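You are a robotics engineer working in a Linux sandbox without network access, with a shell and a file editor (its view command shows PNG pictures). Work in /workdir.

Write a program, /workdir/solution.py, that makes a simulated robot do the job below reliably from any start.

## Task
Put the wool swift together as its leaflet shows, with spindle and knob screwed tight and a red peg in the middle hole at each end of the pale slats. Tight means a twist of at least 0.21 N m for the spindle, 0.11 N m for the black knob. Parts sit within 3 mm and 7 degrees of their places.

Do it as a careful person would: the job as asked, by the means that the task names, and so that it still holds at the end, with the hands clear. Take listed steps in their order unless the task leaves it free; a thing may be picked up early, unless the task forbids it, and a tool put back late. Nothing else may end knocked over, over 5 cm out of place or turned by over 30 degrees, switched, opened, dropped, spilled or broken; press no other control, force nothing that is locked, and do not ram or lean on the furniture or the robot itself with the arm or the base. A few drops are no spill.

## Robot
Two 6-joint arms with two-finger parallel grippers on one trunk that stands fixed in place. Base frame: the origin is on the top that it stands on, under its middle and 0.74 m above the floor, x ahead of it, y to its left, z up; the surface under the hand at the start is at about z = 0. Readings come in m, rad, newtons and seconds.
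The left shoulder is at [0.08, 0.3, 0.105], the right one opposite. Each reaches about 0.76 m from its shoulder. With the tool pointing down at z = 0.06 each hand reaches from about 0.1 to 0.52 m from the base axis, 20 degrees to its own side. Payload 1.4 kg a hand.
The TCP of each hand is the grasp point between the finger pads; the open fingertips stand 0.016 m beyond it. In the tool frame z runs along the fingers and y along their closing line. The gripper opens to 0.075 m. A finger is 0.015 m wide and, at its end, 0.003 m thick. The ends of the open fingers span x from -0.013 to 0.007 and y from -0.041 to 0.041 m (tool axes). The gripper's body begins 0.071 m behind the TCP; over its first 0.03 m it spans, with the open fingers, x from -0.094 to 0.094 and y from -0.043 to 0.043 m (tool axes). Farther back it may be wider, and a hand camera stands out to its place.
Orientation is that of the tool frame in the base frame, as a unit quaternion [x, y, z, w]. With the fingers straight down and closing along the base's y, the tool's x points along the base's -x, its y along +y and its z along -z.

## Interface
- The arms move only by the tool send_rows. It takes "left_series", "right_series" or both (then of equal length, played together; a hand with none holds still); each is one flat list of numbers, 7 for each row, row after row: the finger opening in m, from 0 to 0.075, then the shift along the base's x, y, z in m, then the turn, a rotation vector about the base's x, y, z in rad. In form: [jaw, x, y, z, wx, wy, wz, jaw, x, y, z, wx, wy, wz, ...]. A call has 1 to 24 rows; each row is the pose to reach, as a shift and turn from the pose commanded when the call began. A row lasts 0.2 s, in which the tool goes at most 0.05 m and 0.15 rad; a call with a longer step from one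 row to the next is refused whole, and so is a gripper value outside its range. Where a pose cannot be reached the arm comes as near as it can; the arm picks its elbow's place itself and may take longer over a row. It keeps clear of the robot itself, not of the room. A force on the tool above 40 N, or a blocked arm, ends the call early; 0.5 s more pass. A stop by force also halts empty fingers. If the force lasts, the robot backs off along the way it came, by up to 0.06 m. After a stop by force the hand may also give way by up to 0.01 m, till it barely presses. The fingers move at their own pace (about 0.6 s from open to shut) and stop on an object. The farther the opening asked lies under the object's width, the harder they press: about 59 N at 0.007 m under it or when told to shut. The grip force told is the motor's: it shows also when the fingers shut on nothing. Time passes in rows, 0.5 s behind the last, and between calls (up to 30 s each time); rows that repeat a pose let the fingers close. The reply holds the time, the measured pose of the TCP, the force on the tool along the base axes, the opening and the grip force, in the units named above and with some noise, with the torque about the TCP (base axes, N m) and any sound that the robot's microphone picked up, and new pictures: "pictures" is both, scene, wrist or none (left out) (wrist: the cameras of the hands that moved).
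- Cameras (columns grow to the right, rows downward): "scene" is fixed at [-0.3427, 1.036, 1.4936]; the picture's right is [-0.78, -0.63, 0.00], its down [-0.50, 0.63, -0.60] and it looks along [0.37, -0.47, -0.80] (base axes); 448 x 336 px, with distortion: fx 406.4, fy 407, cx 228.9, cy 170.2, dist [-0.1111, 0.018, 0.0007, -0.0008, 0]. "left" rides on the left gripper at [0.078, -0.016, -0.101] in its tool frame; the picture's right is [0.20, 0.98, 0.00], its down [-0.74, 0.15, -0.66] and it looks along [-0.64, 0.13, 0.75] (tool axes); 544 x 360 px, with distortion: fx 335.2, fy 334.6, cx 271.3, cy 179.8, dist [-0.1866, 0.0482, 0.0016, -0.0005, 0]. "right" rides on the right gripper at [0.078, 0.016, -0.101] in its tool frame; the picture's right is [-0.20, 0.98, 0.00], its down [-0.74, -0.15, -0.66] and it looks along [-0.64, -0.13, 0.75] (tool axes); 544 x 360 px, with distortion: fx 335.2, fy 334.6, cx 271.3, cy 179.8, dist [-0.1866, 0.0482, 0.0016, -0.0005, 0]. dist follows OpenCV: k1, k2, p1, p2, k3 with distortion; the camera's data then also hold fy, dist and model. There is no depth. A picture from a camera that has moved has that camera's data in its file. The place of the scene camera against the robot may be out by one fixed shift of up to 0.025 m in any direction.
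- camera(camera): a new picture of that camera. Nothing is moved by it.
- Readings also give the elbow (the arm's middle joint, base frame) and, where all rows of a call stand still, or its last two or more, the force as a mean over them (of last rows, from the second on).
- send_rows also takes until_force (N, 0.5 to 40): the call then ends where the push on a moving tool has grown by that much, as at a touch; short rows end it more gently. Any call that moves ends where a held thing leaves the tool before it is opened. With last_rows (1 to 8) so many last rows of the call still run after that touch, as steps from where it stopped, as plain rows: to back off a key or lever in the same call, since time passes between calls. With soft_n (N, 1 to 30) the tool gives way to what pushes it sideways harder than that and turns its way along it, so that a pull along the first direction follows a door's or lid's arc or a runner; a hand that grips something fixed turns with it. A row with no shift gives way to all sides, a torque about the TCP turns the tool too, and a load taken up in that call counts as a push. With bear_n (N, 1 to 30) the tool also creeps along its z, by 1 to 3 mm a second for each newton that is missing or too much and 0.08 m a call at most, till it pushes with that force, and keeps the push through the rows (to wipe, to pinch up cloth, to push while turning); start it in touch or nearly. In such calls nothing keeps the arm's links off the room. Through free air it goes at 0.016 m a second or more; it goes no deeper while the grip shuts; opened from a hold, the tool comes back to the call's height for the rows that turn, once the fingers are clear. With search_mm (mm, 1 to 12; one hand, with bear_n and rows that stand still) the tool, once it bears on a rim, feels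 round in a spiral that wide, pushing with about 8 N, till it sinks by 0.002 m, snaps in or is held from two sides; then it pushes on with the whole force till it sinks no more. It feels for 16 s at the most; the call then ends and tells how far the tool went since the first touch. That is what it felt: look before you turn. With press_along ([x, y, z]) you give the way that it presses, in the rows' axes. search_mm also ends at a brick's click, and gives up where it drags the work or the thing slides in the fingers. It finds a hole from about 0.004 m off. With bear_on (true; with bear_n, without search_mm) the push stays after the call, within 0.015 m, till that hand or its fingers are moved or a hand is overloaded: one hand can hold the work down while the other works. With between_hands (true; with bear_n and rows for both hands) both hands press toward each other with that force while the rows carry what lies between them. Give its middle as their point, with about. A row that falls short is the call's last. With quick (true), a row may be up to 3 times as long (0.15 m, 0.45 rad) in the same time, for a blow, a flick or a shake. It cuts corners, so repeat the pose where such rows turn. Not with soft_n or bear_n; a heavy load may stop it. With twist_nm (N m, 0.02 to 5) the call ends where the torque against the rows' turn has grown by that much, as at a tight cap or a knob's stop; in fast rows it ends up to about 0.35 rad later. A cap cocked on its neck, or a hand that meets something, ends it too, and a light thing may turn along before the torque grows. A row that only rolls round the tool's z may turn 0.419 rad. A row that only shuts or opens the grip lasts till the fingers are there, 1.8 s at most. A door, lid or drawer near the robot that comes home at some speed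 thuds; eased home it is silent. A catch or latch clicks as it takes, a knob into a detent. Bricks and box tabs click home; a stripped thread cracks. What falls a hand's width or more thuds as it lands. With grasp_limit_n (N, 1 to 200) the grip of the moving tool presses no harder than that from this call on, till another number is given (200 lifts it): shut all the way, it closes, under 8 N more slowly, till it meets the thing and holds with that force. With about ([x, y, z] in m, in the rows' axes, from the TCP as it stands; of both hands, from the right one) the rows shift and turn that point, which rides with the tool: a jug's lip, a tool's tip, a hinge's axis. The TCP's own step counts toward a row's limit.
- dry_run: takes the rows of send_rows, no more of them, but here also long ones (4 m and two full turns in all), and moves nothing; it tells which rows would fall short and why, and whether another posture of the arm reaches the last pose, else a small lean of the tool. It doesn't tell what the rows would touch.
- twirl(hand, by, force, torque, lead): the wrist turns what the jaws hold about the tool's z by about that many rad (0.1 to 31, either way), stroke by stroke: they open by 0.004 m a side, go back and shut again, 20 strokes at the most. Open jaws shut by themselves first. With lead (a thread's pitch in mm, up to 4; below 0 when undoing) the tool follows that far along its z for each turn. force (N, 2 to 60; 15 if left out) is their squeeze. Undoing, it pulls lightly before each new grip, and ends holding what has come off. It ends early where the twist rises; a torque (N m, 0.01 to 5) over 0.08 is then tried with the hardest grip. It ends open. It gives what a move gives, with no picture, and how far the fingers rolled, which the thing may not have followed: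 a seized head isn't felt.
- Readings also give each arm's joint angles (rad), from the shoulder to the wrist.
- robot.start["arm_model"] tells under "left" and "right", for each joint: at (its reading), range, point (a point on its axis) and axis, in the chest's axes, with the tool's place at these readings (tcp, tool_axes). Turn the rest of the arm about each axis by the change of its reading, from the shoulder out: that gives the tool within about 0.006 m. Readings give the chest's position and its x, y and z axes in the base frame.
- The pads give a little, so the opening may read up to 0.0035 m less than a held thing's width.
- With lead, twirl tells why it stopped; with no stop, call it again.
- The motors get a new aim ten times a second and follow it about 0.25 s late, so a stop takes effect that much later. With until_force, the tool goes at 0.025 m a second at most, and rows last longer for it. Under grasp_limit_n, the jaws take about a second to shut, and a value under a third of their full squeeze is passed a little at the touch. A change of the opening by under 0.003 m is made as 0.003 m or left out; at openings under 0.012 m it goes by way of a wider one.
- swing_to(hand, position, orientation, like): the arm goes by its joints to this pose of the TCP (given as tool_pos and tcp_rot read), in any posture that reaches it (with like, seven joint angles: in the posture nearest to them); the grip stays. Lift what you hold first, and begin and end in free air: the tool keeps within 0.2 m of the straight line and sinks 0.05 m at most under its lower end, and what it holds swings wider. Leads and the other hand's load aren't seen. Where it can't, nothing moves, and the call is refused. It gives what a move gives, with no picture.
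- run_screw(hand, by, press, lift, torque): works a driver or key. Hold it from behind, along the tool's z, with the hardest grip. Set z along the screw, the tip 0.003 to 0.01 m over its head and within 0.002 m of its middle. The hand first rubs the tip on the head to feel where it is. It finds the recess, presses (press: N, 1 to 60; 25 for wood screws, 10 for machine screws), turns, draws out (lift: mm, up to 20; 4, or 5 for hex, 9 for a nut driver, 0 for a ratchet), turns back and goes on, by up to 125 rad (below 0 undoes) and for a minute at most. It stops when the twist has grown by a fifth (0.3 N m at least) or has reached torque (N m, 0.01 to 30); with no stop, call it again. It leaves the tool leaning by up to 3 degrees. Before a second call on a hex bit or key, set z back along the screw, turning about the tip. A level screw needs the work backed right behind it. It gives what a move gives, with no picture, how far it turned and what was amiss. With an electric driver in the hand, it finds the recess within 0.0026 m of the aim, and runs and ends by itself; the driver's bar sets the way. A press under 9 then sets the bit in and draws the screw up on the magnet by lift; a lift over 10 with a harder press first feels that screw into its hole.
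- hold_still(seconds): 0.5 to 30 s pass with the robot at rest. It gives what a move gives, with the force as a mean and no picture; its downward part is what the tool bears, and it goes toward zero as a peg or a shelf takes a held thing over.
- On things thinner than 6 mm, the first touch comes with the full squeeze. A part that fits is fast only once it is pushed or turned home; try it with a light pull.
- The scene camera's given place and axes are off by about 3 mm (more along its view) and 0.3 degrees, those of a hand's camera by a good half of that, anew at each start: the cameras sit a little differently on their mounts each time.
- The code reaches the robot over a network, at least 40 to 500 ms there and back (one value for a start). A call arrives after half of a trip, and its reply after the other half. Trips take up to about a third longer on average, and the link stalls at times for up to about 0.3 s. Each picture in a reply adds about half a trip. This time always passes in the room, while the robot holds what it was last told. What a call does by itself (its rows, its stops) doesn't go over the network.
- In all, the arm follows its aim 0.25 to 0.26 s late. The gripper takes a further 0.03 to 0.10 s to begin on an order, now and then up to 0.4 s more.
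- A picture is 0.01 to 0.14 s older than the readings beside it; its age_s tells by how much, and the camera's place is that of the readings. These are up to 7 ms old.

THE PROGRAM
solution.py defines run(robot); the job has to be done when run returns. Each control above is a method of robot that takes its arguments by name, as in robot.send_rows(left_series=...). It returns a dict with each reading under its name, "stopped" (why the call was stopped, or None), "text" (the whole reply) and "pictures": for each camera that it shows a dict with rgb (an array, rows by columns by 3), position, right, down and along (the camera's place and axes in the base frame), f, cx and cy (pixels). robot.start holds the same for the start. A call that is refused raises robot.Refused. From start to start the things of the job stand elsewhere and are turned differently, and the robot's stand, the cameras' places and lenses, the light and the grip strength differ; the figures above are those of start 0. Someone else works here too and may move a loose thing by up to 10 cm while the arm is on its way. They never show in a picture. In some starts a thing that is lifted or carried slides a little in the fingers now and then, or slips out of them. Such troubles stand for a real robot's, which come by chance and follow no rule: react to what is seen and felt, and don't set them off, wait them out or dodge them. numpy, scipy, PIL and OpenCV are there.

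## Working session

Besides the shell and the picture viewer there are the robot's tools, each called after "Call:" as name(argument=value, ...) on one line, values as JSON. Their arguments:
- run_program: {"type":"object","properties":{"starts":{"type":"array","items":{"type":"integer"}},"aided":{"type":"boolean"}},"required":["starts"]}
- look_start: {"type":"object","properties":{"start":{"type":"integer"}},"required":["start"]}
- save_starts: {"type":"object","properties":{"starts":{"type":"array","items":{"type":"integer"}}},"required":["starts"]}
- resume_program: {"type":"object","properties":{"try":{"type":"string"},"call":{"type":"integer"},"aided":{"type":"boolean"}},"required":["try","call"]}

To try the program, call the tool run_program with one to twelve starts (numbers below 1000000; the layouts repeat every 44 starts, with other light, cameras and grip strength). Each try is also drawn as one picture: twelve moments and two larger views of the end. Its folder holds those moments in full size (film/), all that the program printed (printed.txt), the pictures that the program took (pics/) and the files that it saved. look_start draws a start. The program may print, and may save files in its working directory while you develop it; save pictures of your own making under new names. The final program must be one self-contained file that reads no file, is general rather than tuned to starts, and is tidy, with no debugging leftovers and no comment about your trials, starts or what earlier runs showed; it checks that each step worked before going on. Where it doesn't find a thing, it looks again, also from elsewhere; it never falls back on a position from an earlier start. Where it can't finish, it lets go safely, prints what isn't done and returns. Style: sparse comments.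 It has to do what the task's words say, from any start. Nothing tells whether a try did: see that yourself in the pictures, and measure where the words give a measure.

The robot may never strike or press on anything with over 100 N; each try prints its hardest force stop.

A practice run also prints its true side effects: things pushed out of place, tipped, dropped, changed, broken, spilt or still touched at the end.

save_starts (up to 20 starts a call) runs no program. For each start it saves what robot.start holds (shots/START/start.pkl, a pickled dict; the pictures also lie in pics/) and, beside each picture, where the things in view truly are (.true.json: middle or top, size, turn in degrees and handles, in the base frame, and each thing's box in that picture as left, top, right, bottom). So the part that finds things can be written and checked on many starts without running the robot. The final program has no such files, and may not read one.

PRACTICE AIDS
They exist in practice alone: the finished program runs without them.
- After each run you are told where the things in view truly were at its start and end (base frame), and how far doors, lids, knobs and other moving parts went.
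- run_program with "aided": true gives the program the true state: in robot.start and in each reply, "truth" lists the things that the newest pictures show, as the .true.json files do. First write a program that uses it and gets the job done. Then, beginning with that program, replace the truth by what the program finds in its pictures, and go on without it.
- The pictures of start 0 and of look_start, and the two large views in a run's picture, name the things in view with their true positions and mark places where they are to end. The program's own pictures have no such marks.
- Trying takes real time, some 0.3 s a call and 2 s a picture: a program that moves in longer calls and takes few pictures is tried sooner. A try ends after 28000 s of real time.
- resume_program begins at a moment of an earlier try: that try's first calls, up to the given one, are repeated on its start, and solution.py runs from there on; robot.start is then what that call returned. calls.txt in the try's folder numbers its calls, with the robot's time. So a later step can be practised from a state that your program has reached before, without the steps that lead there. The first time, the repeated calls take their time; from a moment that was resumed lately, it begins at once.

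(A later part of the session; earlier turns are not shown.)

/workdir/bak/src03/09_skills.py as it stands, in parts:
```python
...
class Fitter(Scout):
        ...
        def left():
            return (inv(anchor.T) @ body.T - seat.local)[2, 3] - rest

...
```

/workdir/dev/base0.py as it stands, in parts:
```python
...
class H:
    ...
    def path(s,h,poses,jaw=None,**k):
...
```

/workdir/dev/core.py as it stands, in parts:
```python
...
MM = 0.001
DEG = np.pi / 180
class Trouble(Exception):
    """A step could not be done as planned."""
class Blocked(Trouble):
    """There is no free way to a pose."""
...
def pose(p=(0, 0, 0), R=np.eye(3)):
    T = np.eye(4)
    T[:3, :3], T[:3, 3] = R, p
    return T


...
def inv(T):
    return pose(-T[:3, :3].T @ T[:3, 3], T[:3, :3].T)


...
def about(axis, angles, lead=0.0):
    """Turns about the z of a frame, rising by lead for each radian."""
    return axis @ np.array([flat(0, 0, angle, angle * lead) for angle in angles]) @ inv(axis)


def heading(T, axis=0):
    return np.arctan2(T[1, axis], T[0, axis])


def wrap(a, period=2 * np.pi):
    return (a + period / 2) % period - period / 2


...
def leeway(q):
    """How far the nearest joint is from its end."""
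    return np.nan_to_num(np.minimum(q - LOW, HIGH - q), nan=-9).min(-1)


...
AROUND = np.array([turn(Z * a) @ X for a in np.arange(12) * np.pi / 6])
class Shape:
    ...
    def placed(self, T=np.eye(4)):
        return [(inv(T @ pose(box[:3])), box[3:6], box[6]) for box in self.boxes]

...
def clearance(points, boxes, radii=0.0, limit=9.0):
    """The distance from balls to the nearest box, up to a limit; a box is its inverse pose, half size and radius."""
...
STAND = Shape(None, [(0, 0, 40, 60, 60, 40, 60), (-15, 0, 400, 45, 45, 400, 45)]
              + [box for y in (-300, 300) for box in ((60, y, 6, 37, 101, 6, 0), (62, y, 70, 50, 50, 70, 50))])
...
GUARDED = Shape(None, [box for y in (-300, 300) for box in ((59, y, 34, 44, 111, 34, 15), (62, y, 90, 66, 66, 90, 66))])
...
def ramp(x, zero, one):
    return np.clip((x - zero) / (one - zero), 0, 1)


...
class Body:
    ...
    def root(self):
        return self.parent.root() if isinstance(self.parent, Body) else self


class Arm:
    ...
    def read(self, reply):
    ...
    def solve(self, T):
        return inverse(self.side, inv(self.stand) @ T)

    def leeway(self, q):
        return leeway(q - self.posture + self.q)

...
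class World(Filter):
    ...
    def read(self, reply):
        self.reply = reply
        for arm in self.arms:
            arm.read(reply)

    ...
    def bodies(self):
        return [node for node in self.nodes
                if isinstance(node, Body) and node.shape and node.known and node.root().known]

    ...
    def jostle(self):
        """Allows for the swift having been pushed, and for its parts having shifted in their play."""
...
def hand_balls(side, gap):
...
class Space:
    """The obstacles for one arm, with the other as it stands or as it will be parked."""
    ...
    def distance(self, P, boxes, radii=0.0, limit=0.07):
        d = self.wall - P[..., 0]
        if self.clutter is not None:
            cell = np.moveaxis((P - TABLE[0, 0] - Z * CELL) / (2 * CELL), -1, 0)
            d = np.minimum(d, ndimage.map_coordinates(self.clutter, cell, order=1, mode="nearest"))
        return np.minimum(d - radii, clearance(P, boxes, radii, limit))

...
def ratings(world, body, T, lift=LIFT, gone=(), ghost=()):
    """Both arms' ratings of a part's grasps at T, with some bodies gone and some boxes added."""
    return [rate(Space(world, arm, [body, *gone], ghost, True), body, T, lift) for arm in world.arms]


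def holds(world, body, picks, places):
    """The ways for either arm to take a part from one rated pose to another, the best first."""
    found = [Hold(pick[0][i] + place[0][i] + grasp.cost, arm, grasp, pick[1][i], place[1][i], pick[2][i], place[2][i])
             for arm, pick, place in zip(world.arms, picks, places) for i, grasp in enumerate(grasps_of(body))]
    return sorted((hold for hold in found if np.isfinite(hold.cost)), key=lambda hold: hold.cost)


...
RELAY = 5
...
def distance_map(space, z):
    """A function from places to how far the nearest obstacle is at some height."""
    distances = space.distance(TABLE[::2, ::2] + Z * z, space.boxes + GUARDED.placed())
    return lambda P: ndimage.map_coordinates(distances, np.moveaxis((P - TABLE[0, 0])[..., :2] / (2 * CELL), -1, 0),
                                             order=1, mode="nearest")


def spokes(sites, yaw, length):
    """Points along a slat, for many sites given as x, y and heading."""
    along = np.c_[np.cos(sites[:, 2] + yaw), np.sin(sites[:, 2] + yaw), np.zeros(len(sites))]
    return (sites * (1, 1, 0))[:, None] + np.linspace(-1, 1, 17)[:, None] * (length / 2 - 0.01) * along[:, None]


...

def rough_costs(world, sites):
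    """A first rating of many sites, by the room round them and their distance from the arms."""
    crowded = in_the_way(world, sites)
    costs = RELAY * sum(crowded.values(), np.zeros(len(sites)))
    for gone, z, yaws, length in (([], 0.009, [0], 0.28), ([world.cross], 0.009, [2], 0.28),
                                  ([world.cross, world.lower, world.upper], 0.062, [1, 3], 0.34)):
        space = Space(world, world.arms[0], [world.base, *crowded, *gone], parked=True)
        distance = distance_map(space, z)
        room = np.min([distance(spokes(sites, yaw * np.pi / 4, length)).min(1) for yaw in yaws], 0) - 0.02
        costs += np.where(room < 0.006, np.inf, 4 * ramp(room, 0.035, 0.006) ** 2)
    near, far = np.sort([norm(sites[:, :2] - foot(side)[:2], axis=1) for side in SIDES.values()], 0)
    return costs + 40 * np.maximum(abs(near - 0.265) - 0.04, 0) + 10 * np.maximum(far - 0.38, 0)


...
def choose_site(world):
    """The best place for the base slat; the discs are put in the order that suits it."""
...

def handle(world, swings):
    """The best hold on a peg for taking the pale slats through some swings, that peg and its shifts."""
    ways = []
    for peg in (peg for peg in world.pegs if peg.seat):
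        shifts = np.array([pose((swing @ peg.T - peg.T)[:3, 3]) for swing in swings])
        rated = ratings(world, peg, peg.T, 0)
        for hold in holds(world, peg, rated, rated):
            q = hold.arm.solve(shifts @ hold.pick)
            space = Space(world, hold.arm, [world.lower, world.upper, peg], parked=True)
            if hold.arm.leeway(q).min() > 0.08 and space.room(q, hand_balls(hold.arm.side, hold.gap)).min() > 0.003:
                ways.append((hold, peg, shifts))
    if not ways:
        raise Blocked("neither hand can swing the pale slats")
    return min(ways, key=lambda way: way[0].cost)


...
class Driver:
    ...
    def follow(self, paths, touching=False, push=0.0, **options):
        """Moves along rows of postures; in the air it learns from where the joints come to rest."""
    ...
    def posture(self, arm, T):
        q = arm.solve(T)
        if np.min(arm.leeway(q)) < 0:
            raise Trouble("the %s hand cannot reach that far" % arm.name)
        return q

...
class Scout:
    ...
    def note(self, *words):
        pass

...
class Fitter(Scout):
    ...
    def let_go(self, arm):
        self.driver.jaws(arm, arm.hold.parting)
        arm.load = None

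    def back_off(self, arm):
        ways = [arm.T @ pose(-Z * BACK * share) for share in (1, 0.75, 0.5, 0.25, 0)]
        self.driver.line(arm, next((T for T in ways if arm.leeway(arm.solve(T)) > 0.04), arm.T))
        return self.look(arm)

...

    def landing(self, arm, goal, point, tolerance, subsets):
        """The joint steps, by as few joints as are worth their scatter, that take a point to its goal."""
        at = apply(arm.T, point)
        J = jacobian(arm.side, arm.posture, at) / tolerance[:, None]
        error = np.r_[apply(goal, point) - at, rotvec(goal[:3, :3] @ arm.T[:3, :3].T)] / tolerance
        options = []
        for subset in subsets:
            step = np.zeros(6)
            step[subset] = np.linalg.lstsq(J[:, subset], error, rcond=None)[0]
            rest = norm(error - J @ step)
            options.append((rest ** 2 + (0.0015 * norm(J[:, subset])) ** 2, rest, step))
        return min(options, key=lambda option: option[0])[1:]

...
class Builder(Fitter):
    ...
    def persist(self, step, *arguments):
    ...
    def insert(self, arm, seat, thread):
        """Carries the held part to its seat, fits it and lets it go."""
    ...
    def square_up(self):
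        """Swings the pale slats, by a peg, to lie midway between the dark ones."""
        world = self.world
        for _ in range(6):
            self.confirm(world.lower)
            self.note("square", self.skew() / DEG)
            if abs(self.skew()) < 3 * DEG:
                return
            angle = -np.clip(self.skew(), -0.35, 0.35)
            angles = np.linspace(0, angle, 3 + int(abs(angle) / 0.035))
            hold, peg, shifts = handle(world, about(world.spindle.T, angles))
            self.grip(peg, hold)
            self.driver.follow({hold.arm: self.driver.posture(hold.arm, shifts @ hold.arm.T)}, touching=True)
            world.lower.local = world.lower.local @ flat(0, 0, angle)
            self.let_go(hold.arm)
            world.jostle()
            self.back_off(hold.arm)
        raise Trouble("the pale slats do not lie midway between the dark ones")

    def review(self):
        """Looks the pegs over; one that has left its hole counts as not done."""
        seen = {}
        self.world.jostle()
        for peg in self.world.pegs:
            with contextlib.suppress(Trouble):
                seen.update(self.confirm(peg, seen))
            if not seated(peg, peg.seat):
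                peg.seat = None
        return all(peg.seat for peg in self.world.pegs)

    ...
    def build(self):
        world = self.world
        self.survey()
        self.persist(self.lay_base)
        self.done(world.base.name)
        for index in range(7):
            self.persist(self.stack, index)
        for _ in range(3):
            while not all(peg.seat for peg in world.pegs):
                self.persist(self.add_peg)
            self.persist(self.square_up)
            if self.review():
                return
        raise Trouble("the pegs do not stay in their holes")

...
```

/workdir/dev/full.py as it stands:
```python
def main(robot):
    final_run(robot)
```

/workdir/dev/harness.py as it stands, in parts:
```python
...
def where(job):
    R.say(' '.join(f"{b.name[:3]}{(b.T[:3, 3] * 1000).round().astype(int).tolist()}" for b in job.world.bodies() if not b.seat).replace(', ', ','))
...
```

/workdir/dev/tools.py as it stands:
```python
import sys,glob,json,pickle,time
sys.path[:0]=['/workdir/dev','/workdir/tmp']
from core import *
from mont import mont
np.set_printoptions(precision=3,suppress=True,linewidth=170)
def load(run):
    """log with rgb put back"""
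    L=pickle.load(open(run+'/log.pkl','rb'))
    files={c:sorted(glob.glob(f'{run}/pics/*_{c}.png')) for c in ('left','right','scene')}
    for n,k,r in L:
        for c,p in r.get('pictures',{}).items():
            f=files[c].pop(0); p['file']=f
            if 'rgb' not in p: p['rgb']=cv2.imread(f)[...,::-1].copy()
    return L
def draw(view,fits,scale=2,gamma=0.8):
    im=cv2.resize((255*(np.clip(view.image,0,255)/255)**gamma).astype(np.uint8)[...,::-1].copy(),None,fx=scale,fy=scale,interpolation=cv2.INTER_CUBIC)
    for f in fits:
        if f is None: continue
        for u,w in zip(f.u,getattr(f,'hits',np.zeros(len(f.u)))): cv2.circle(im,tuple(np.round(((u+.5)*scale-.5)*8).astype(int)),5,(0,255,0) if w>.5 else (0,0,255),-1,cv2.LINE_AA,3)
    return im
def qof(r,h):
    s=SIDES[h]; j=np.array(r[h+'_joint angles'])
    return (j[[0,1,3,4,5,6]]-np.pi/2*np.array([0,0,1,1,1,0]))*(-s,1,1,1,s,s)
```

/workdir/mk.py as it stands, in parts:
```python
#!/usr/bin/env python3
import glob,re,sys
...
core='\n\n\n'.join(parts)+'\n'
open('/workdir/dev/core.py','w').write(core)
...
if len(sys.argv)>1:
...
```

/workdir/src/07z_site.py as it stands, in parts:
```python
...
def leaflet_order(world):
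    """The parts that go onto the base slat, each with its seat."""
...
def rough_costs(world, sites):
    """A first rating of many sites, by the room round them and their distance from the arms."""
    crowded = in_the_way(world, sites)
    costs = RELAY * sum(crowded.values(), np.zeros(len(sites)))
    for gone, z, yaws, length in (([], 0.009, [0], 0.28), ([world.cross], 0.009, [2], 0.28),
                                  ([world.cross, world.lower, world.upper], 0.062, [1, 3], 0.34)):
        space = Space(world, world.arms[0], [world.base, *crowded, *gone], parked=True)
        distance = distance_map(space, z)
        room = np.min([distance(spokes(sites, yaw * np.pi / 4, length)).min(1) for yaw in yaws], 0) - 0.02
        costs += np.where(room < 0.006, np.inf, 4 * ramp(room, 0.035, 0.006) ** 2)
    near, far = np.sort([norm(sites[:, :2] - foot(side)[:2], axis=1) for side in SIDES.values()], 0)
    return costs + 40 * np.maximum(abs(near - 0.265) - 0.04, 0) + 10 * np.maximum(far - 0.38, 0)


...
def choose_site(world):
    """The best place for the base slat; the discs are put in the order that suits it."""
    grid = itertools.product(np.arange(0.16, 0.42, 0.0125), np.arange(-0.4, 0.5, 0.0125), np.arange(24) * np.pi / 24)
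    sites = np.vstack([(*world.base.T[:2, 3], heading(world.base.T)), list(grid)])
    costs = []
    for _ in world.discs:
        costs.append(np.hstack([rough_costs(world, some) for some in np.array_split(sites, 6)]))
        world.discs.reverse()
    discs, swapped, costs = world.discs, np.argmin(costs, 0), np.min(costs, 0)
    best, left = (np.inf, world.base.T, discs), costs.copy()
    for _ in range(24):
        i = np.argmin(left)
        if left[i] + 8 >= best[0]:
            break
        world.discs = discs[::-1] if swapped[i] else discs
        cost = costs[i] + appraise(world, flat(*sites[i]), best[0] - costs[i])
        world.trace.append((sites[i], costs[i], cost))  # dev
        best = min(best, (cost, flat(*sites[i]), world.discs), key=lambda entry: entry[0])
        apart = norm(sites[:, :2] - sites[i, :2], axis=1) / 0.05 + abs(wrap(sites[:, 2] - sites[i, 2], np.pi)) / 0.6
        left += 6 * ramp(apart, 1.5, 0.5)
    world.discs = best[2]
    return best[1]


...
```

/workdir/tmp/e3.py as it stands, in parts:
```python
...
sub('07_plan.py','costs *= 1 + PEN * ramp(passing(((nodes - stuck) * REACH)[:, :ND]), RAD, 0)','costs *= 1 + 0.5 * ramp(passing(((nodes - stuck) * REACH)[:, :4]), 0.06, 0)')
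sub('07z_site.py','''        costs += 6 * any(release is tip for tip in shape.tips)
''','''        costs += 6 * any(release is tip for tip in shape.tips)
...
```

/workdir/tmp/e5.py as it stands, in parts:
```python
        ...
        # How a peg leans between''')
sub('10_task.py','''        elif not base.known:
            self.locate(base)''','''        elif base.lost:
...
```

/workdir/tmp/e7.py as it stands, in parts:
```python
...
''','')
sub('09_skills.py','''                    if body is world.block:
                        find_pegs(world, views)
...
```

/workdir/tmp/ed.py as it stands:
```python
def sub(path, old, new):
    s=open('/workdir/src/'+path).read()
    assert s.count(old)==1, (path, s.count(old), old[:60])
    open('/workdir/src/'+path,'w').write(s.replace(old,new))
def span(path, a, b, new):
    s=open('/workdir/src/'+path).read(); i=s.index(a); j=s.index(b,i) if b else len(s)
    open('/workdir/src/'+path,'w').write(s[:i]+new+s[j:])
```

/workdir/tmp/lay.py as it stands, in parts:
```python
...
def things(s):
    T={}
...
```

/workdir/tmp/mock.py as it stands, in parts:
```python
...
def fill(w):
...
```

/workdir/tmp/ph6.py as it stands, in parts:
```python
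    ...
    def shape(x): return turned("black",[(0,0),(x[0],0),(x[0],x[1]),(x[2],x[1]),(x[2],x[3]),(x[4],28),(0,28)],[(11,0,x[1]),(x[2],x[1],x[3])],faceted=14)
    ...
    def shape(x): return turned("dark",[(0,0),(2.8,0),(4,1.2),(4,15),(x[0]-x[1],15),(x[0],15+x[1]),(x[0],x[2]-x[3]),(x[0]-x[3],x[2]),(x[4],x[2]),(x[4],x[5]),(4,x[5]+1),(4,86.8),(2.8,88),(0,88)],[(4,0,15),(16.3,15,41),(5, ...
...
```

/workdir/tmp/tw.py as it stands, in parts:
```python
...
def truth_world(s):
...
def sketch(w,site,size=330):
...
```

View /workdir/runs/035_start125/film.png

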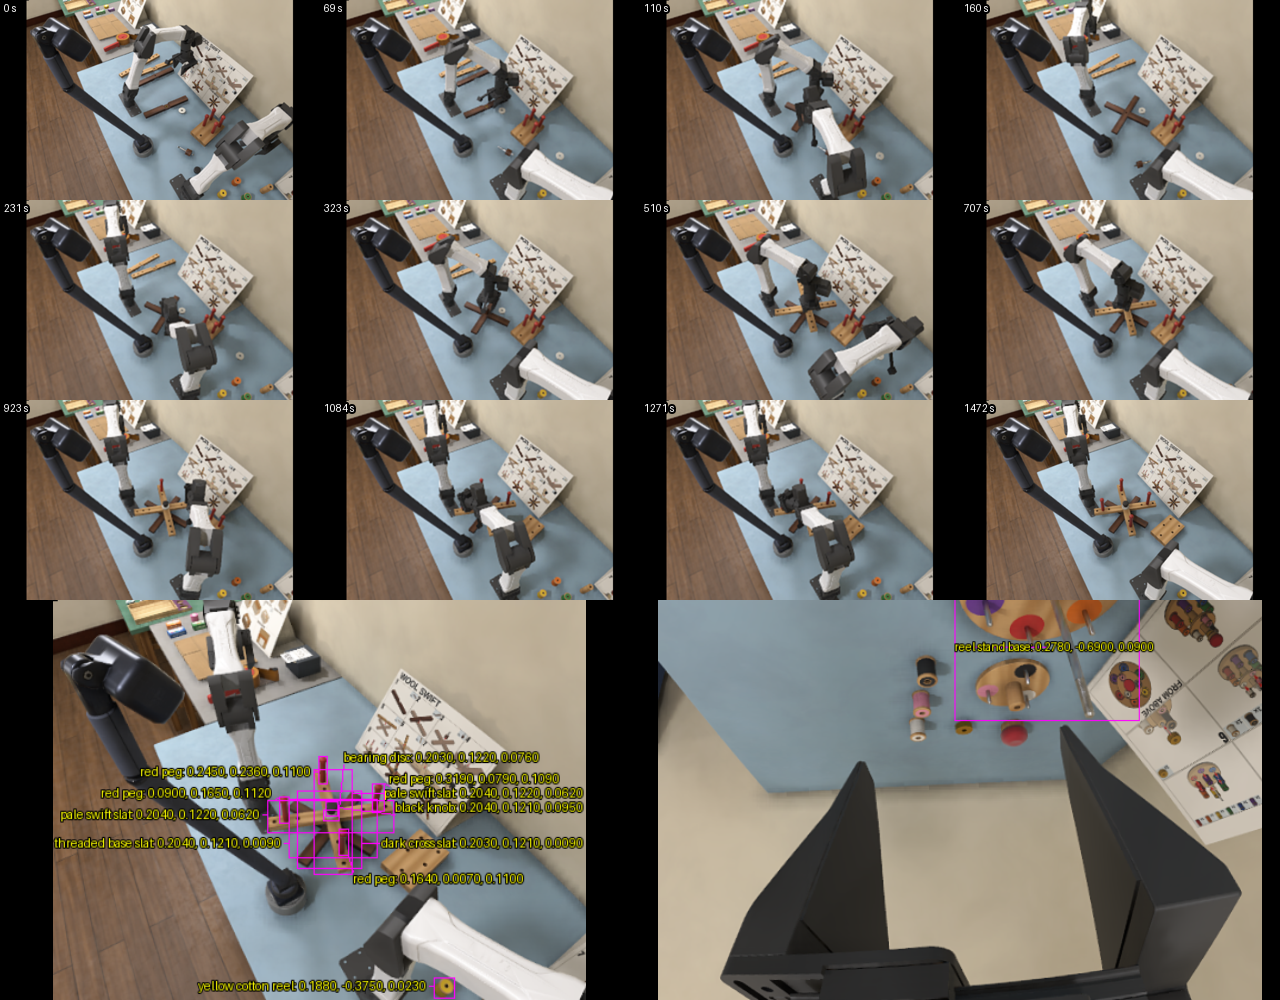

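```bash
cd /workdir && ls runs/035_start125 runs/035_start125/film; tail -25 runs/035_start125/calls.txt | cut -c1-220
```

```text
runs/035_start125:
calls.txt
film
film.png
pics
printed.txt
solution.py

runs/035_start125/film:
00_0s.png
01_69s.png
02_110s.png
03_160s.png
04_231s.png
05_323s.png
06_510s.png
07_707s.png
08_923s.png
09_1084s.png
10_1271s.png
11_1472s.png
780 1416.5 s send_rows
781 1418.3 s send_rows
782 1420.1 s send_rows
783 1422.0 s send_rows
784 1423.4 s send_rows
785 1424.8 s send_rows
786 1426.4 s send_rows
787 1426.5 s camera
788 1427.8 s send_rows
789 1429.6 s send_rows
790 1429.8 s camera
791 1435.6 s send_rows
792 1438.9 s send_rows
793 1444.5 s send_rows
794 1446.1 s send_rows
795 1446.2 s camera
796 1448.9 s send_rows
797 1449.0 s camera
798 1454.5 s send_rows
799 1460.2 s send_rows
800 1462.6 s send_rows
801 1462.7 s camera
802 1464.0 s hold_still
803 1469.5 s send_rows
804 1471.7 s send_rows
```

```bash
cd /workdir && python3 - <<'E'
import cv2,glob,numpy as np
fs=sorted(glob.glob('runs/035_start125/film/*.png'))
ims=[cv2.imread(f) for f in fs]; print(ims[0].shape)
h,w=ims[0].shape[:2]
crop=lambda im:cv2.resize(im[int(h*.35):int(h*.85),int(w*.25):int(w*.75)],(440,330),interpolation=cv2.INTER_CUBIC)
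sel=[3,4,6,8,9,11]
cv2.imwrite('tmp/a.png',np.vstack([np.hstack([crop(ims[i]) for i in sel[:3]]),np.hstack([crop(ims[i]) for i in sel[3:]])]))
E
./mk.py dev/harness.py dev/full.py; cd tmp; V=1 python3 mock.py 37 2>&1 | grep -E "site|square|ok" | cut -c1-200; ls ../runs/034_start37; grep -E "site" ../runs/034_start37/dbg.txt
```

```text
(400, 640, 3)
   site [210.  112.5] 119.99999999999999
   square 2.9361618342618145e-05
37 ok 44s rows 2604 pics 126 ['9strokes', 'noview disc@r[210, 113]', 'noview knob@r[210, 113]', '13strokes', 'noview peg@r[92, 144]']
ck_21.pkl
dbg.txt
pics
printed.txt
solution.py
v001.jpg
v002.jpg
v003.jpg
v004.jpg
v005.jpg
v006.jpg
v007.jpg
v008.jpg
v009.jpg
v010.jpg
v011.jpg
v012.jpg
v013.jpg
v014.jpg
v015.jpg
v016.jpg
v017.jpg
v018.jpg
v019.jpg
v020.jpg
v021.jpg
v022.jpg
v023.jpg
v024.jpg
v025.jpg
v026.jpg
v027.jpg
v028.jpg
v029.jpg
v030.jpg
v031.jpg
v032.jpg
v033.jpg
v034.jpg
v035.jpg
v036.jpg
v037.jpg
v038.jpg
v039.jpg
v040.jpg
v041.jpg
v042.jpg
v043.jpg
v044.jpg
v045.jpg
v046.jpg
v047.jpg
v048.jpg
v049.jpg
v050.jpg
v051.jpg
v052.jpg
v053.jpg
v054.jpg
v055.jpg
v056.jpg
v057.jpg
v058.jpg
v059.jpg
v060.jpg
v061.jpg
v062.jpg
v063.jpg
v064.jpg
v065.jpg
v066.jpg
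v067.jpg
v068.jpg
v069.jpg
v070.jpg
v071.jpg
v072.jpg
v073.jpg
v074.jpg
v075.jpg
v076.jpg
v077.jpg
v078.jpg
v079.jpg
v080.jpg
v081.jpg
v082.jpg
v083.jpg
v084.jpg
v085.jpg
v086.jpg
v087.jpg
v088.jpg
v089.jpg
w0004.gz
w0005.gz
w0007.gz
w0008.gz
w0011.gz
w0012.gz
w0014.gz
w0015.gz
w0017.gz
w0018.gz
w0020.gz
w0021.gz
w0024.gz
w0026.gz
w0030.gz
w0032.gz
w0037.gz
 21    28 site [272.5 125. ] 127.5
```

View /workdir/tmp/a.png

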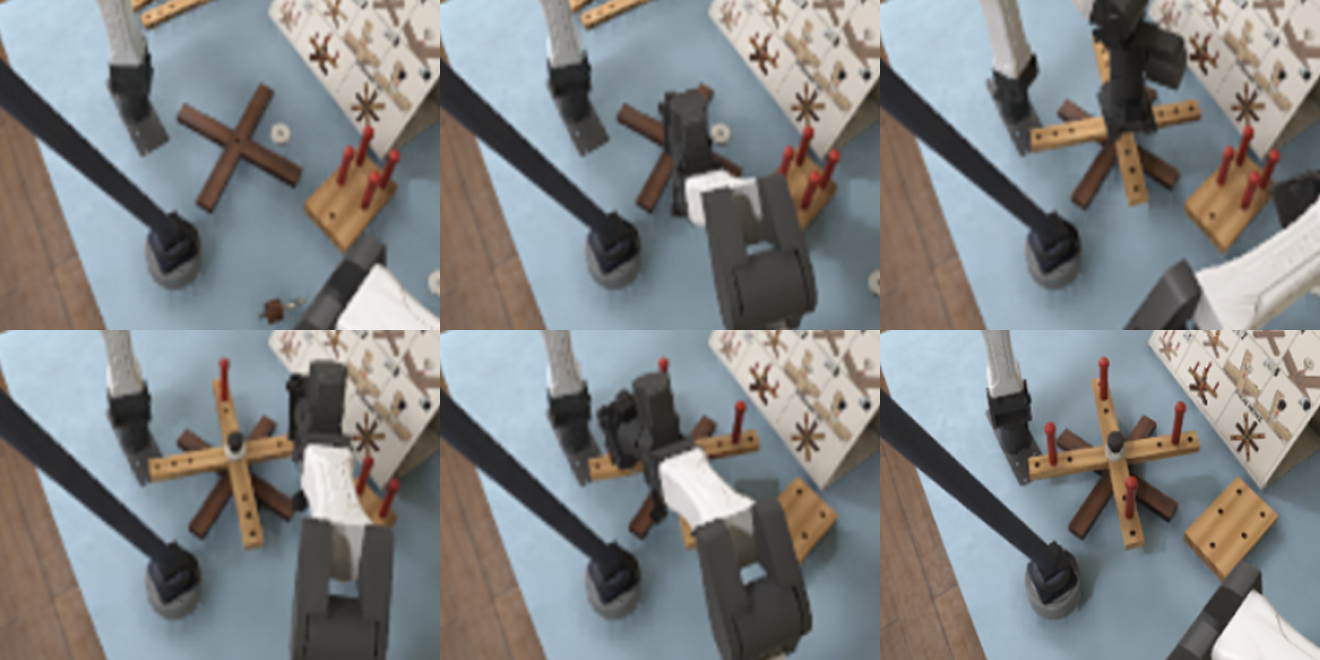

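```bash
cd /workdir && cat > tmp/dr.py <<'E'
import sys; sys.path.insert(0,'/workdir/dev')
from tools import *
import re
G=GUARDED.placed()+STAND.placed()
def room(x,y,h):
    s=np.array([(x,y,h)])
    return min(clearance(np.hstack([spokes(s,k*np.pi/4,l) for k in ks])+Z*z,G).min()-0.02 for ks,l,z in (((0,2),0.28,0.009),((1,3),0.34,0.06)))
for run in sorted(glob.glob('runs/0[23]*_start*')):
    if run<'runs/027' or not os.path.exists(run+'/dbg.txt'): continue
    t=open(run+'/dbg.txt').read()
    m=re.findall(r' site \[ *([-\d.]+) +([-\d.]+) *\] ([-\d.]+)',t); st=re.findall(r' stroke .*\[ *([-\d.]+) +([-\d.]+) *\] ([-\d.]+)\n',t)
    if not m or not st or 'DONE knob' not in t: continue
    a=np.array(m[-1],float); b=np.array(st[-1],float); d=wrap(b[2]-a[2],180)
    print(f'{run[5:]}:{norm(b[:2]-a[:2]):.0f}mm,{d:.0f}d,{room(*a*(MM,MM,DEG))*1000:.0f}>{room(*b*(MM,MM,DEG))*1000:.0f}',end='  ')
E
sed -i '2a import os' tmp/dr.py; python3 tmp/dr.py
```

```text
027_start14:6mm,-3d,37>35  027_start29:4mm,-2d,69>65  027_start34:2mm,-3d,35>35  027_start47:15mm,-2d,35>21  027_start52:8mm,-3d,35>46  027_start66:5mm,0d,42>37  027_start7:3mm,-3d,23>18  027_start87:6mm,-3d,15>5  028_start10:2mm,-3d,35>39  028_start4:11mm,-4d,33>28  028_start44:1mm,-3d,22>24  028_start46:4mm,-4d,35>29  028_start53:4mm,-1d,92>94  028_start6:7mm,-1d,20>25  028_start61:7mm,-6d,52>53  028_start82:12mm,-33d,42>47  028_start83:5mm,-4d,45>48  030_start111:12mm,-10d,42>30  030_start15:2mm,-4d,33>38  030_start19:14mm,85d,28>24  030_start24:6mm,-1d,41>41  030_start64:0mm,-2d,42>36  030_start69:10mm,-4d,42>40  030_start71:3mm,-2d,17>17  031_start104:3mm,-2d,30>27  031_start28:7mm,-2d,42>43  031_start31:3mm,-2d,21>14  031_start33:1mm,-2d,37>32  031_start35:15mm,-1d,21>20  031_start36:1mm,-90d,42>42  031_start70:10mm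,-9d,60>65  031_start99:7mm,-5d,43>44  034_start41:11mm,85d,34>30  034_start45:2mm,-0d,49>49  034_start48:5mm,-4d,33>21  034_start74:12mm,-2d,49>55  034_start84:10mm,-4d,17>16  
```

```bash
cd /workdir && cat > tmp/e.py <<'E'
from ed import *
sub('07z_site.py','''def rough_costs(world, sites):''','''def skeleton(sites):
    """Points along all four slats of a swift at each of the sites."""
    return np.hstack([spokes(sites, k * np.pi / 4, length) + Z * z
                      for k, (length, z) in enumerate([(0.28, 0.009), (0.34, 0.062)] * 2)])


def off_feet(sites):
    """How far a swift at each of the sites keeps from the robot's own feet and stand."""
    return clearance(skeleton(sites), GUARDED.placed() + STAND.placed(), 0.02, 0.05).min(1)


def rough_costs(world, sites):''')
sub('07z_site.py','''    costs = RELAY * sum(crowded.values(), np.zeros(len(sites)))
''','''    costs = RELAY * sum(crowded.values(), 2 * ramp(off_feet(sites), 0.032, 0.015))
''')
span('07z_site.py','def handle(world, swings):',None,'''def way_clear(world):
    """The short way that takes the swift off the robot's feet, and not into other things; none if it is clear."""
    shifts = np.vstack([np.zeros(3)] + [AROUND * size for size in (0.01, 0.02, 0.03)])
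    sites = shifts + (*world.base.T[:2, 3], heading(world.base.T))
    space = Space(world, world.arms[0], [body for body in world.bodies() if body.root() is world.base], parked=True)
    own, other = off_feet(sites), space.distance(skeleton(sites), space.boxes, 0.02).min(1)
    worth = np.minimum(own, 0.02) + np.minimum(other, 0.008) - 0.3 * norm(shifts, axis=1)
    return shifts[np.argmax(worth) if own[0] < 0.008 else 0]


def handle(world, grips, moves):
    """The best hold on one of some fitted parts for taking it through some moves, that part and its shifts."""
    ways = []
    for body in grips:
        shifts = np.array([pose((move @ body.T - body.T)[:3, 3]) for move in moves])
        rated = ratings(world, body, body.T, 0)
        for hold in holds(world, body, rated, rated):
            q = hold.arm.solve(shifts @ hold.pick)
            space = Space(world, hold.arm, [world.lower, world.upper, body], parked=True)
            if hold.arm.leeway(q).min() > 0.08 and space.room(q, hand_balls(hold.arm.side, hold.gap)).min() > 0.003:
                ways.append((hold, body, shifts))
    if not ways:
        raise Blocked("neither hand can move the swift by its %s" % grips[0].name)
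    return min(ways, key=lambda way: way[0].cost)
''')
span('10_task.py','''            hold, peg, shifts = handle(''','''        raise Trouble("the pale slats do not lie''','''            self.drag(world.lower, [peg for peg in world.pegs if peg.seat], about(world.spindle.T, angles))
''')
sub('10_task.py','''    def review(self):''','''    def keep_clear(self):
        """Slides the swift off the robot's own feet, should it have crept up to them."""
        world = self.world
        for _ in range(3):
            shift = way_clear(world)
            if shift.any():
                self.note("slide", shift * 1000, world.base.T[:2, 3] * 1000)
                with contextlib.suppress(Blocked):
                    self.drag(world.base, [world.knob if world.knob.seat else world.spindle],
                              [pose(shift * share) for share in np.linspace(0, 1, 8)])

    def review(self):''')
sub('10_task.py','''            self.persist(self.stack, index)
''','''            self.persist(self.stack, index)
            if index in (1, 6):
                self.persist(self.keep_clear)
''')
sub('10_task.py','''            self.persist(self.square_up)
''','''            self.persist(self.keep_clear)
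            self.persist(self.square_up)
''')
sub('09_skills.py','''    def landing(self''','''    def drag(self, body, grips, moves):
        """Takes a body through some level moves by one of the parts that ride on it."""
        hold, grip, shifts = handle(self.world, grips, moves)
        self.grip(grip, hold)
        self.driver.follow({hold.arm: self.driver.posture(hold.arm, shifts @ hold.arm.T)}, touching=True)
        body.local = body.local @ inv(body.T) @ moves[-1] @ body.T
        self.let_go(hold.arm)
        self.world.jostle()
        self.back_off(hold.arm)

    def landing(self''')
E
cd tmp && python3 e.py && cd .. && ./mk.py dev/harness.py dev/full.py && sed -n '/def square_up/,/def review/p' src/10_task.py && cat > tmp/cs.py <<'E'
from tw import *
import core
for s in sys.argv[1:]:
    out=[]
    for new in (0,1):
        w=truth_world(int(s)); 
        from mock import fill; fill(w)
        f=core.off_feet
        if not new: core.off_feet=lambda sites:np.ones(len(sites))
        T=choose_site(w); core.off_feet=f
        site=np.array([(*T[:2,3],heading(T))]); out.append(f'({T[0,3]*1000:.0f},{T[1,3]*1000:.0f},{heading(T)/DEG:.0f}) feet {f(site)[0]*1000:.0f} cost {min(c for _,_,c in w.trace):.1f}')
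        if f(site)[0]>0.032: break
    print(f'{int(s):2d}',' -> '.join(out),flush=True)
E
seq 0 43 | sed 's/^23$/67/' | timeout 560 tmp/par tmp/o2.txt tmp/cs.py; grep -e '->' tmp/o2.txt; wc -l tmp/o2.txt
```

```text
    def square_up(self):
        """Swings the pale slats, by a peg, to lie midway between the dark ones."""
        world = self.world
        for _ in range(6):
            self.confirm(world.lower)
            self.note("square", self.skew() / DEG)
            if abs(self.skew()) < 3 * DEG:
                return
            angle = -np.clip(self.skew(), -0.35, 0.35)
            angles = np.linspace(0, angle, 3 + int(abs(angle) / 0.035))
            self.drag(world.lower, [peg for peg in world.pegs if peg.seat], about(world.spindle.T, angles))
        raise Trouble("the pale slats do not lie midway between the dark ones")

    def keep_clear(self):
        """Slides the swift off the robot's own feet, should it have crept up to them."""
        world = self.world
        for _ in range(3):
            shift = way_clear(world)
            if shift.any():
                self.note("slide", shift * 1000, world.base.T[:2, 3] * 1000)
                with contextlib.suppress(Blocked):
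                    self.drag(world.base, [world.knob if world.knob.seat else world.spindle],
                              [pose(shift * share) for share in np.linspace(0, 1, 8)])

    def review(self):
 5 (285,213,60) feet 19 cost 20.1 -> (298,313,165) feet 32 cost 22.2
 6 (235,25,75) feet 31 cost 15.5 -> (248,63,38) feet 42 cost 16.3
10 (235,50,75) feet 21 cost 17.0 -> (248,75,45) feet 35 cost 18.0
16 (260,125,75) feet 30 cost 23.9 -> (310,88,128) feet 50 cost 21.6
13 (260,25,128) feet 31 cost 17.2 -> (260,75,165) feet 42 cost 17.5
20 (248,-62,15) feet 30 cost 16.3 -> (235,-50,60) feet 42 cost 16.5
21 (198,100,23) feet 8 cost 58.0 -> (198,100,23) feet 8 cost 68.0
26 (235,100,75) feet 18 cost 22.5 -> (273,100,150) feet 47 cost 22.3
25 tmp/o2.txt
```

```bash
cd /workdir && (echo 22 67 24 $(seq 27 43) | tr ' ' '\n' | timeout 570 tmp/par tmp/o2.txt tmp/cs.py; grep -e '->' tmp/o2.txt; wc -l tmp/o2.txt; awk '$NF>30' tmp/o2.txt); ls -d runs/*start21 runs/*start65 2>/dev/null
```

```text
27 (223,25,15) feet 17 cost 18.2 -> (335,-125,172) feet 50 cost 21.7
29 (248,100,165) feet 31 cost 33.3 -> (260,100,82) feet 38 cost 35.3
30 (248,-87,38) feet 31 cost 19.2 -> (273,13,120) feet 50 cost 22.6
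31 (223,63,15) feet 21 cost 25.1 -> (235,50,23) feet 35 cost 25.7
34 (223,0,98) feet 15 cost 29.7 -> (323,163,105) feet 49 cost 33.2
37 (210,113,120) feet 15 cost 20.9 -> (285,200,60) feet 27 cost 31.0
40 (285,325,172) feet 17 cost 23.4 -> (285,388,7) feet 32 cost 24.8
43 (248,163,45) feet 7 cost 30.8 -> (260,113,75) feet 39 cost 30.0
20 tmp/o2.txt
29 (248,100,165) feet 31 cost 33.3 -> (260,100,82) feet 38 cost 35.3
34 (223,0,98) feet 15 cost 29.7 -> (323,163,105) feet 49 cost 33.2
37 (210,113,120) feet 15 cost 20.9 -> (285,200,60) feet 27 cost 31.0
runs/010_start21
runs/023_start21
```

```bash
cd /workdir && cat > tmp/e.py <<'E'
from ed import *
sub('07z_site.py','2 * ramp(off_feet(sites), 0.032, 0.015))','ramp(off_feet(sites), 0.028, 0.01))')
E
cd tmp && python3 e.py && cd .. && ./mk.py dev/harness.py dev/full.py && cat > tmp/c2.py <<'E'
from tw import *
from mock import fill
ims=[]
for s in sys.argv[1:]:
    w=truth_world(int(s)); miss=[b.name for b in leaflet_order(w) if not b.known]; fill(w)
    T=choose_site(w); print(s,miss,[(np.round(x*(1000,1000,1/DEG)).astype(int).tolist(),round(float(a),1),round(float(b),1)) for x,a,b in sorted(w.trace,key=lambda t:t[2])[:5]],len(w.trace))
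    ims.append(sketch(w,T,620))
cv2.imwrite('tmp/a.png',np.hstack(ims))
E
OMP_NUM_THREADS=1 python3 tmp/c2.py 21 37
```

```text
21 [] [([198, 100, 22], 23.3, 63.0), ([198, 100, 22], 23.3, 63.0), ([198, 100, 22], 23.3, 63.0), ([198, 100, 22], 23.3, 63.0), ([198, 100, 22], 23.3, 63.0)] 12
37 [] [([210, 113, 120], 7.1, 24.5), ([210, 113, 30], 7.1, 24.5), ([273, 188, 60], 4.2, 25.4), ([285, 113, 120], 10.7, 25.8), ([285, 113, 30], 10.7, 25.8)] 24
```

View /workdir/tmp/a.png

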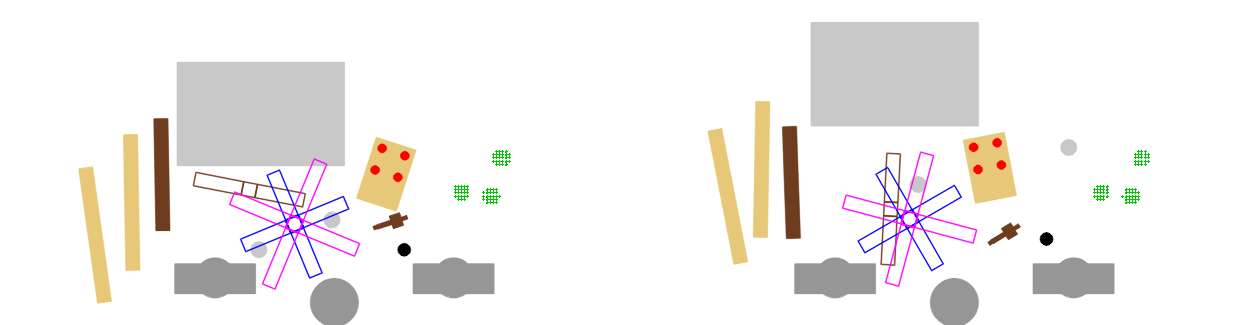

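```bash
cd /workdir && python3 - <<'E'
import sys; sys.path.insert(0,'/workdir/tmp')
from tw import *
for s in range(44):
    T=things(s if s!=23 else 67); L=[t for t in T if t['name']=='wool swift leaflet']
    if L: print(s,np.round(L[0]['centre'][:2],3).tolist(),round(L[0]['yaw']),end='; ')
E
ls shots/21/pics; grep -E "site|TROUBLE|DONE peg|lea\[" runs/023_start21/dbg.txt | cut -c1-260 | head -8; python3 -c "
import cv2
a=cv2.imread('/workdir/shots/21/pics/000_scene.png'); cv2.imwrite('/workdir/tmp/a.png',cv2.resize(a,None,fx=2,fy=2,interpolation=cv2.INTER_CUBIC))"
```

```text
3 [0.643, -0.016] -88; 5 [0.553, 0.187] -83; 17 [0.576, -0.073] -87; 20 [0.625, -0.131] -90; 21 [0.442, 0.185] -91; 29 [0.542, 0.15] -90; 31 [0.5, 0.085] -87; 32 [0.592, -0.07] -88; 37 [0.542, 0.15] -90; 40 [0.542, 0.25] -90; 43 [0.524, 0.127] -90; 000_left.json
000_left.png
000_left.true.json
000_right.json
000_right.png
000_right.true.json
000_scene.json
000_scene.png
000_scene.true.json
 21    28 bas[317,436,0] cro[284,217,0] spi[208,-178,16] kno[131,-174,0] dis[208,12,0] dis[133,194,0] peg[312,-155,9] peg[330,-98,10] peg[366,-173,9] peg[384,-116,10] blo[319,-126,0] lea[347,190,0]
 21    28 site [185.  112.5] 105.0
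 49   104 TROUBLE stopped in row 5 (left hand): the held thing left the tool; the commanded pose is now the measured one
 51   106 site [185.  112.5] 105.0
 63   126 TROUBLE stopped in row 1 (left hand): the held thing left the tool; the commanded pose is now the measured one
 71   137 site [185.  112.5] 105.0
 91   181 bas[186,111,0] cro[285,215,-1] spi[211,-194,14] kno[130,-178,0] dis[421,-280,0] peg[313,-159,9] peg[332,-101,9] peg[368,-177,9] peg[386,-119,9] blo[321,-130,0] lea[348,188,0]
106   208 TROUBLE a pose was out of reach
```

View /workdir/tmp/a.png

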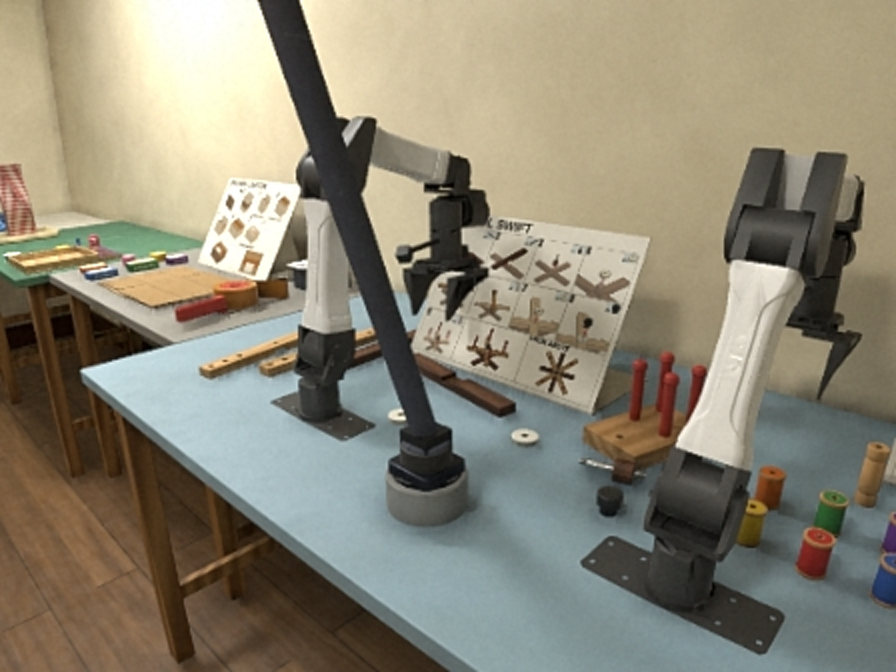

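```bash
cd /workdir && cat > tmp/c3.py <<'E'
from tw import *
from mock import fill
w=truth_world(int(sys.argv[1])); fill(w)
sites=np.array(list(itertools.product(np.arange(0.14,0.40,0.004),np.arange(-0.4,0.5,0.004),np.arange(30)*np.pi/60)))
small=[w.spindle,*w.discs,w.knob]
rooms=[]
for gone,z,yaws,length in (([w.cross],0.009,[0,2],0.28),([w.cross,w.lower,w.upper],0.062,[1,3],0.34)):
    d=distance_map(Space(w,w.arms[0],[w.base,*small,*gone],parked=True),z)
    rooms.append(np.hstack([np.min([d(spokes(s,y*np.pi/4,length)).min(1) for y in yaws],0)-0.02 for s in np.array_split(sites,40)]))
r=np.min(rooms,0); left=r.copy()
for _ in range(9):
    i=np.argmax(left); print(np.round(sites[i]*(1000,1000,1/DEG)),np.round([x[i]*1000 for x in rooms]),'feet',round(off_feet(sites[i:i+1])[0]*1000))
    left[(norm(sites[:,:2]-sites[i,:2],axis=1)<0.04)&(abs(wrap(sites[:,2]-sites[i,2],np.pi/2))<0.25)]=-1
E
OMP_NUM_THREADS=1 python3 tmp/c3.py 21; ./dbg 023_start21 | grep -E "TROUBLE|DONE|<" | cut -c1-200 | tail -22
```

```text
[192. 108.  27.] [10.  9.] feet 10
[204.  -8.  72.] [7. 7.] feet 7
[192.  36.  81.] [5. 5.] feet 5
[188.  68.  39.] [5. 6.] feet 4
[196.  76.  12.] [4. 6.] feet 4
[188. -36.   9.] [2. 0.] feet 2
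[204. 116.  66.] [0. 0.] feet 0
[204.  28.  12.] [-4. 15.] feet -3
[156.  92.  51.] [-5. -5.] feet -5
21 DONE survey
49 < send_rows stopped in row 5 (left hand): the held thing left the tool
49 TROUBLE stopped in row 5 (left hand): the held thing left the tool
63 < send_rows stopped in row 1 (left hand): the held thing left the tool
63 TROUBLE stopped in row 1 (left hand): the held thing left the tool
91 DONE base slat
106 < send_rows None right hand out of reach, approached as far as the arm can: row 2 (row 2: the arm would meet the other arm; short by 0.008 m and 0.035 rad)
106 TROUBLE a pose was out of reach
117 < send_rows None left hand out of reach, approached as far as the arm can: row 3 (row 3: the arm would meet the other arm; short by 0.004 m and 0.017 rad)
117 TROUBLE a pose was out of reach
122 TROUBLE there is no free way for the left arm
133 < send_rows None left hand out of reach, approached as far as the arm can: row 5 (row 5: the arm would meet the other arm; short by 0.004 m and 0.017 rad)
133 TROUBLE a pose was out of reach
152 TROUBLE there is no free way for the left arm
183 < send_rows None left hand out of reach, approached as far as the arm can: row 1 (row 1: the arm would meet the other arm; short by 0.005 m and 0.07 rad)
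183 TROUBLE a pose was out of reach
187 TROUBLE there is no free way for the left arm
192 < send_rows None right hand out of reach, approached as far as the arm can: row 6 (row 6: the arm would meet the other arm; short by 0.01 m and 0.035 rad)
192 TROUBLE a pose was out of reach
192 run:2230 | main:2239 | build:2161 | persist:1972 | persist:1967 | install:2067 | mate:1845 | watch:1635 | travel:1539 | follow:1494 <run_path>.Stopped: a pose was out of reach
```

```bash
cd /workdir && cat > tmp/e.py <<'E'
from ed import *
sub('07z_site.py','''        costs += np.where(room < 0.006, np.inf, 4 * ramp(room, 0.035, 0.006) ** 2)
''','''        costs += np.where(room < -0.002, np.inf, 4 * ramp(room, 0.035, 0.006) ** 2 + 40 * ramp(room, 0.006, -0.002))
''')
sub('07z_site.py','''    sites = np.vstack([(*world.base.T[:2, 3], heading(world.base.T)), list(grid)])
    costs = []
    for _ in world.discs:
        costs.append(np.hstack([rough_costs(world, some) for some in np.array_split(sites, 6)]))
        world.discs.reverse()
''','''    sites = np.array(list(grid))
    sites = sites[np.argsort(np.hstack([rough_costs(world, some) for some in np.array_split(sites, 6)]))[:4000]]
    finer = np.repeat(sites[:100], 30, 0) + world.rng.uniform(-1, 1, (3000, 3)) * (0.007, 0.007, 0.07)
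    sites, costs = np.vstack([(*world.base.T[:2, 3], heading(world.base.T)), sites, finer]), []
    for _ in world.discs:
        costs.append(rough_costs(world, sites))
        world.discs.reverse()
''')
span('07z_site.py','''    shifts = np.vstack([np.zeros(3)] + [AROUND''','def handle(','''    shifts = np.vstack([np.zeros(3)] + [AROUND * size for size in (0.006, 0.012, 0.02, 0.03)])
    sites = shifts + (*world.base.T[:2, 3], heading(world.base.T))
    space = Space(world, world.arms[0], [body for body in world.bodies() if body.root() is world.base], parked=True)
    own, other = off_feet(sites), space.distance(skeleton(sites), space.boxes, 0.02).min(1)
    costs = norm([np.maximum(0.02 - own, 0), np.maximum(0.012 - other, 0), 0.2 * norm(shifts, axis=1)], axis=0)
    return shifts[np.argmin(costs) if own[0] < 0.006 else 0]


''')
E
cd tmp && python3 e.py && cd .. && ./mk.py dev/harness.py dev/full.py && OMP_NUM_THREADS=1 python3 tmp/c2.py 21 37 43 29 | cut -c1-200
```

```text
21 [] [([197, 2, 71], 23.7, 50.4), ([197, 2, 71], 23.7, 50.4), ([197, 2, 71], 23.7, 50.4), ([197, 2, 71], 23.7, 50.4), ([200, 1, 162], 22.8, 50.5)] 16
37 [] [([210, 113, 120], 7.1, 24.5), ([210, 113, 30], 7.1, 24.5), ([278, 177, 147], 2.9, 25.1), ([260, 75, 60], 9.6, 25.1), ([210, 38, 172], 13.6, 25.1)] 24
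43 [] [([252, 117, 74], 6.0, 32.6), ([248, 138, 45], 6.5, 32.8), ([235, 100, 120], 8.4, 33.1), ([235, 100, 30], 8.4, 33.1), ([266, 148, 150], 8.5, 33.4)] 24
29 [] [([246, 100, 77], 5.7, 33.2), ([246, 100, 77], 5.7, 33.2), ([223, 88, 120], 5.4, 33.2), ([223, 88, 30], 5.4, 33.2), ([260, 63, 142], 8.2, 33.2)] 24
```

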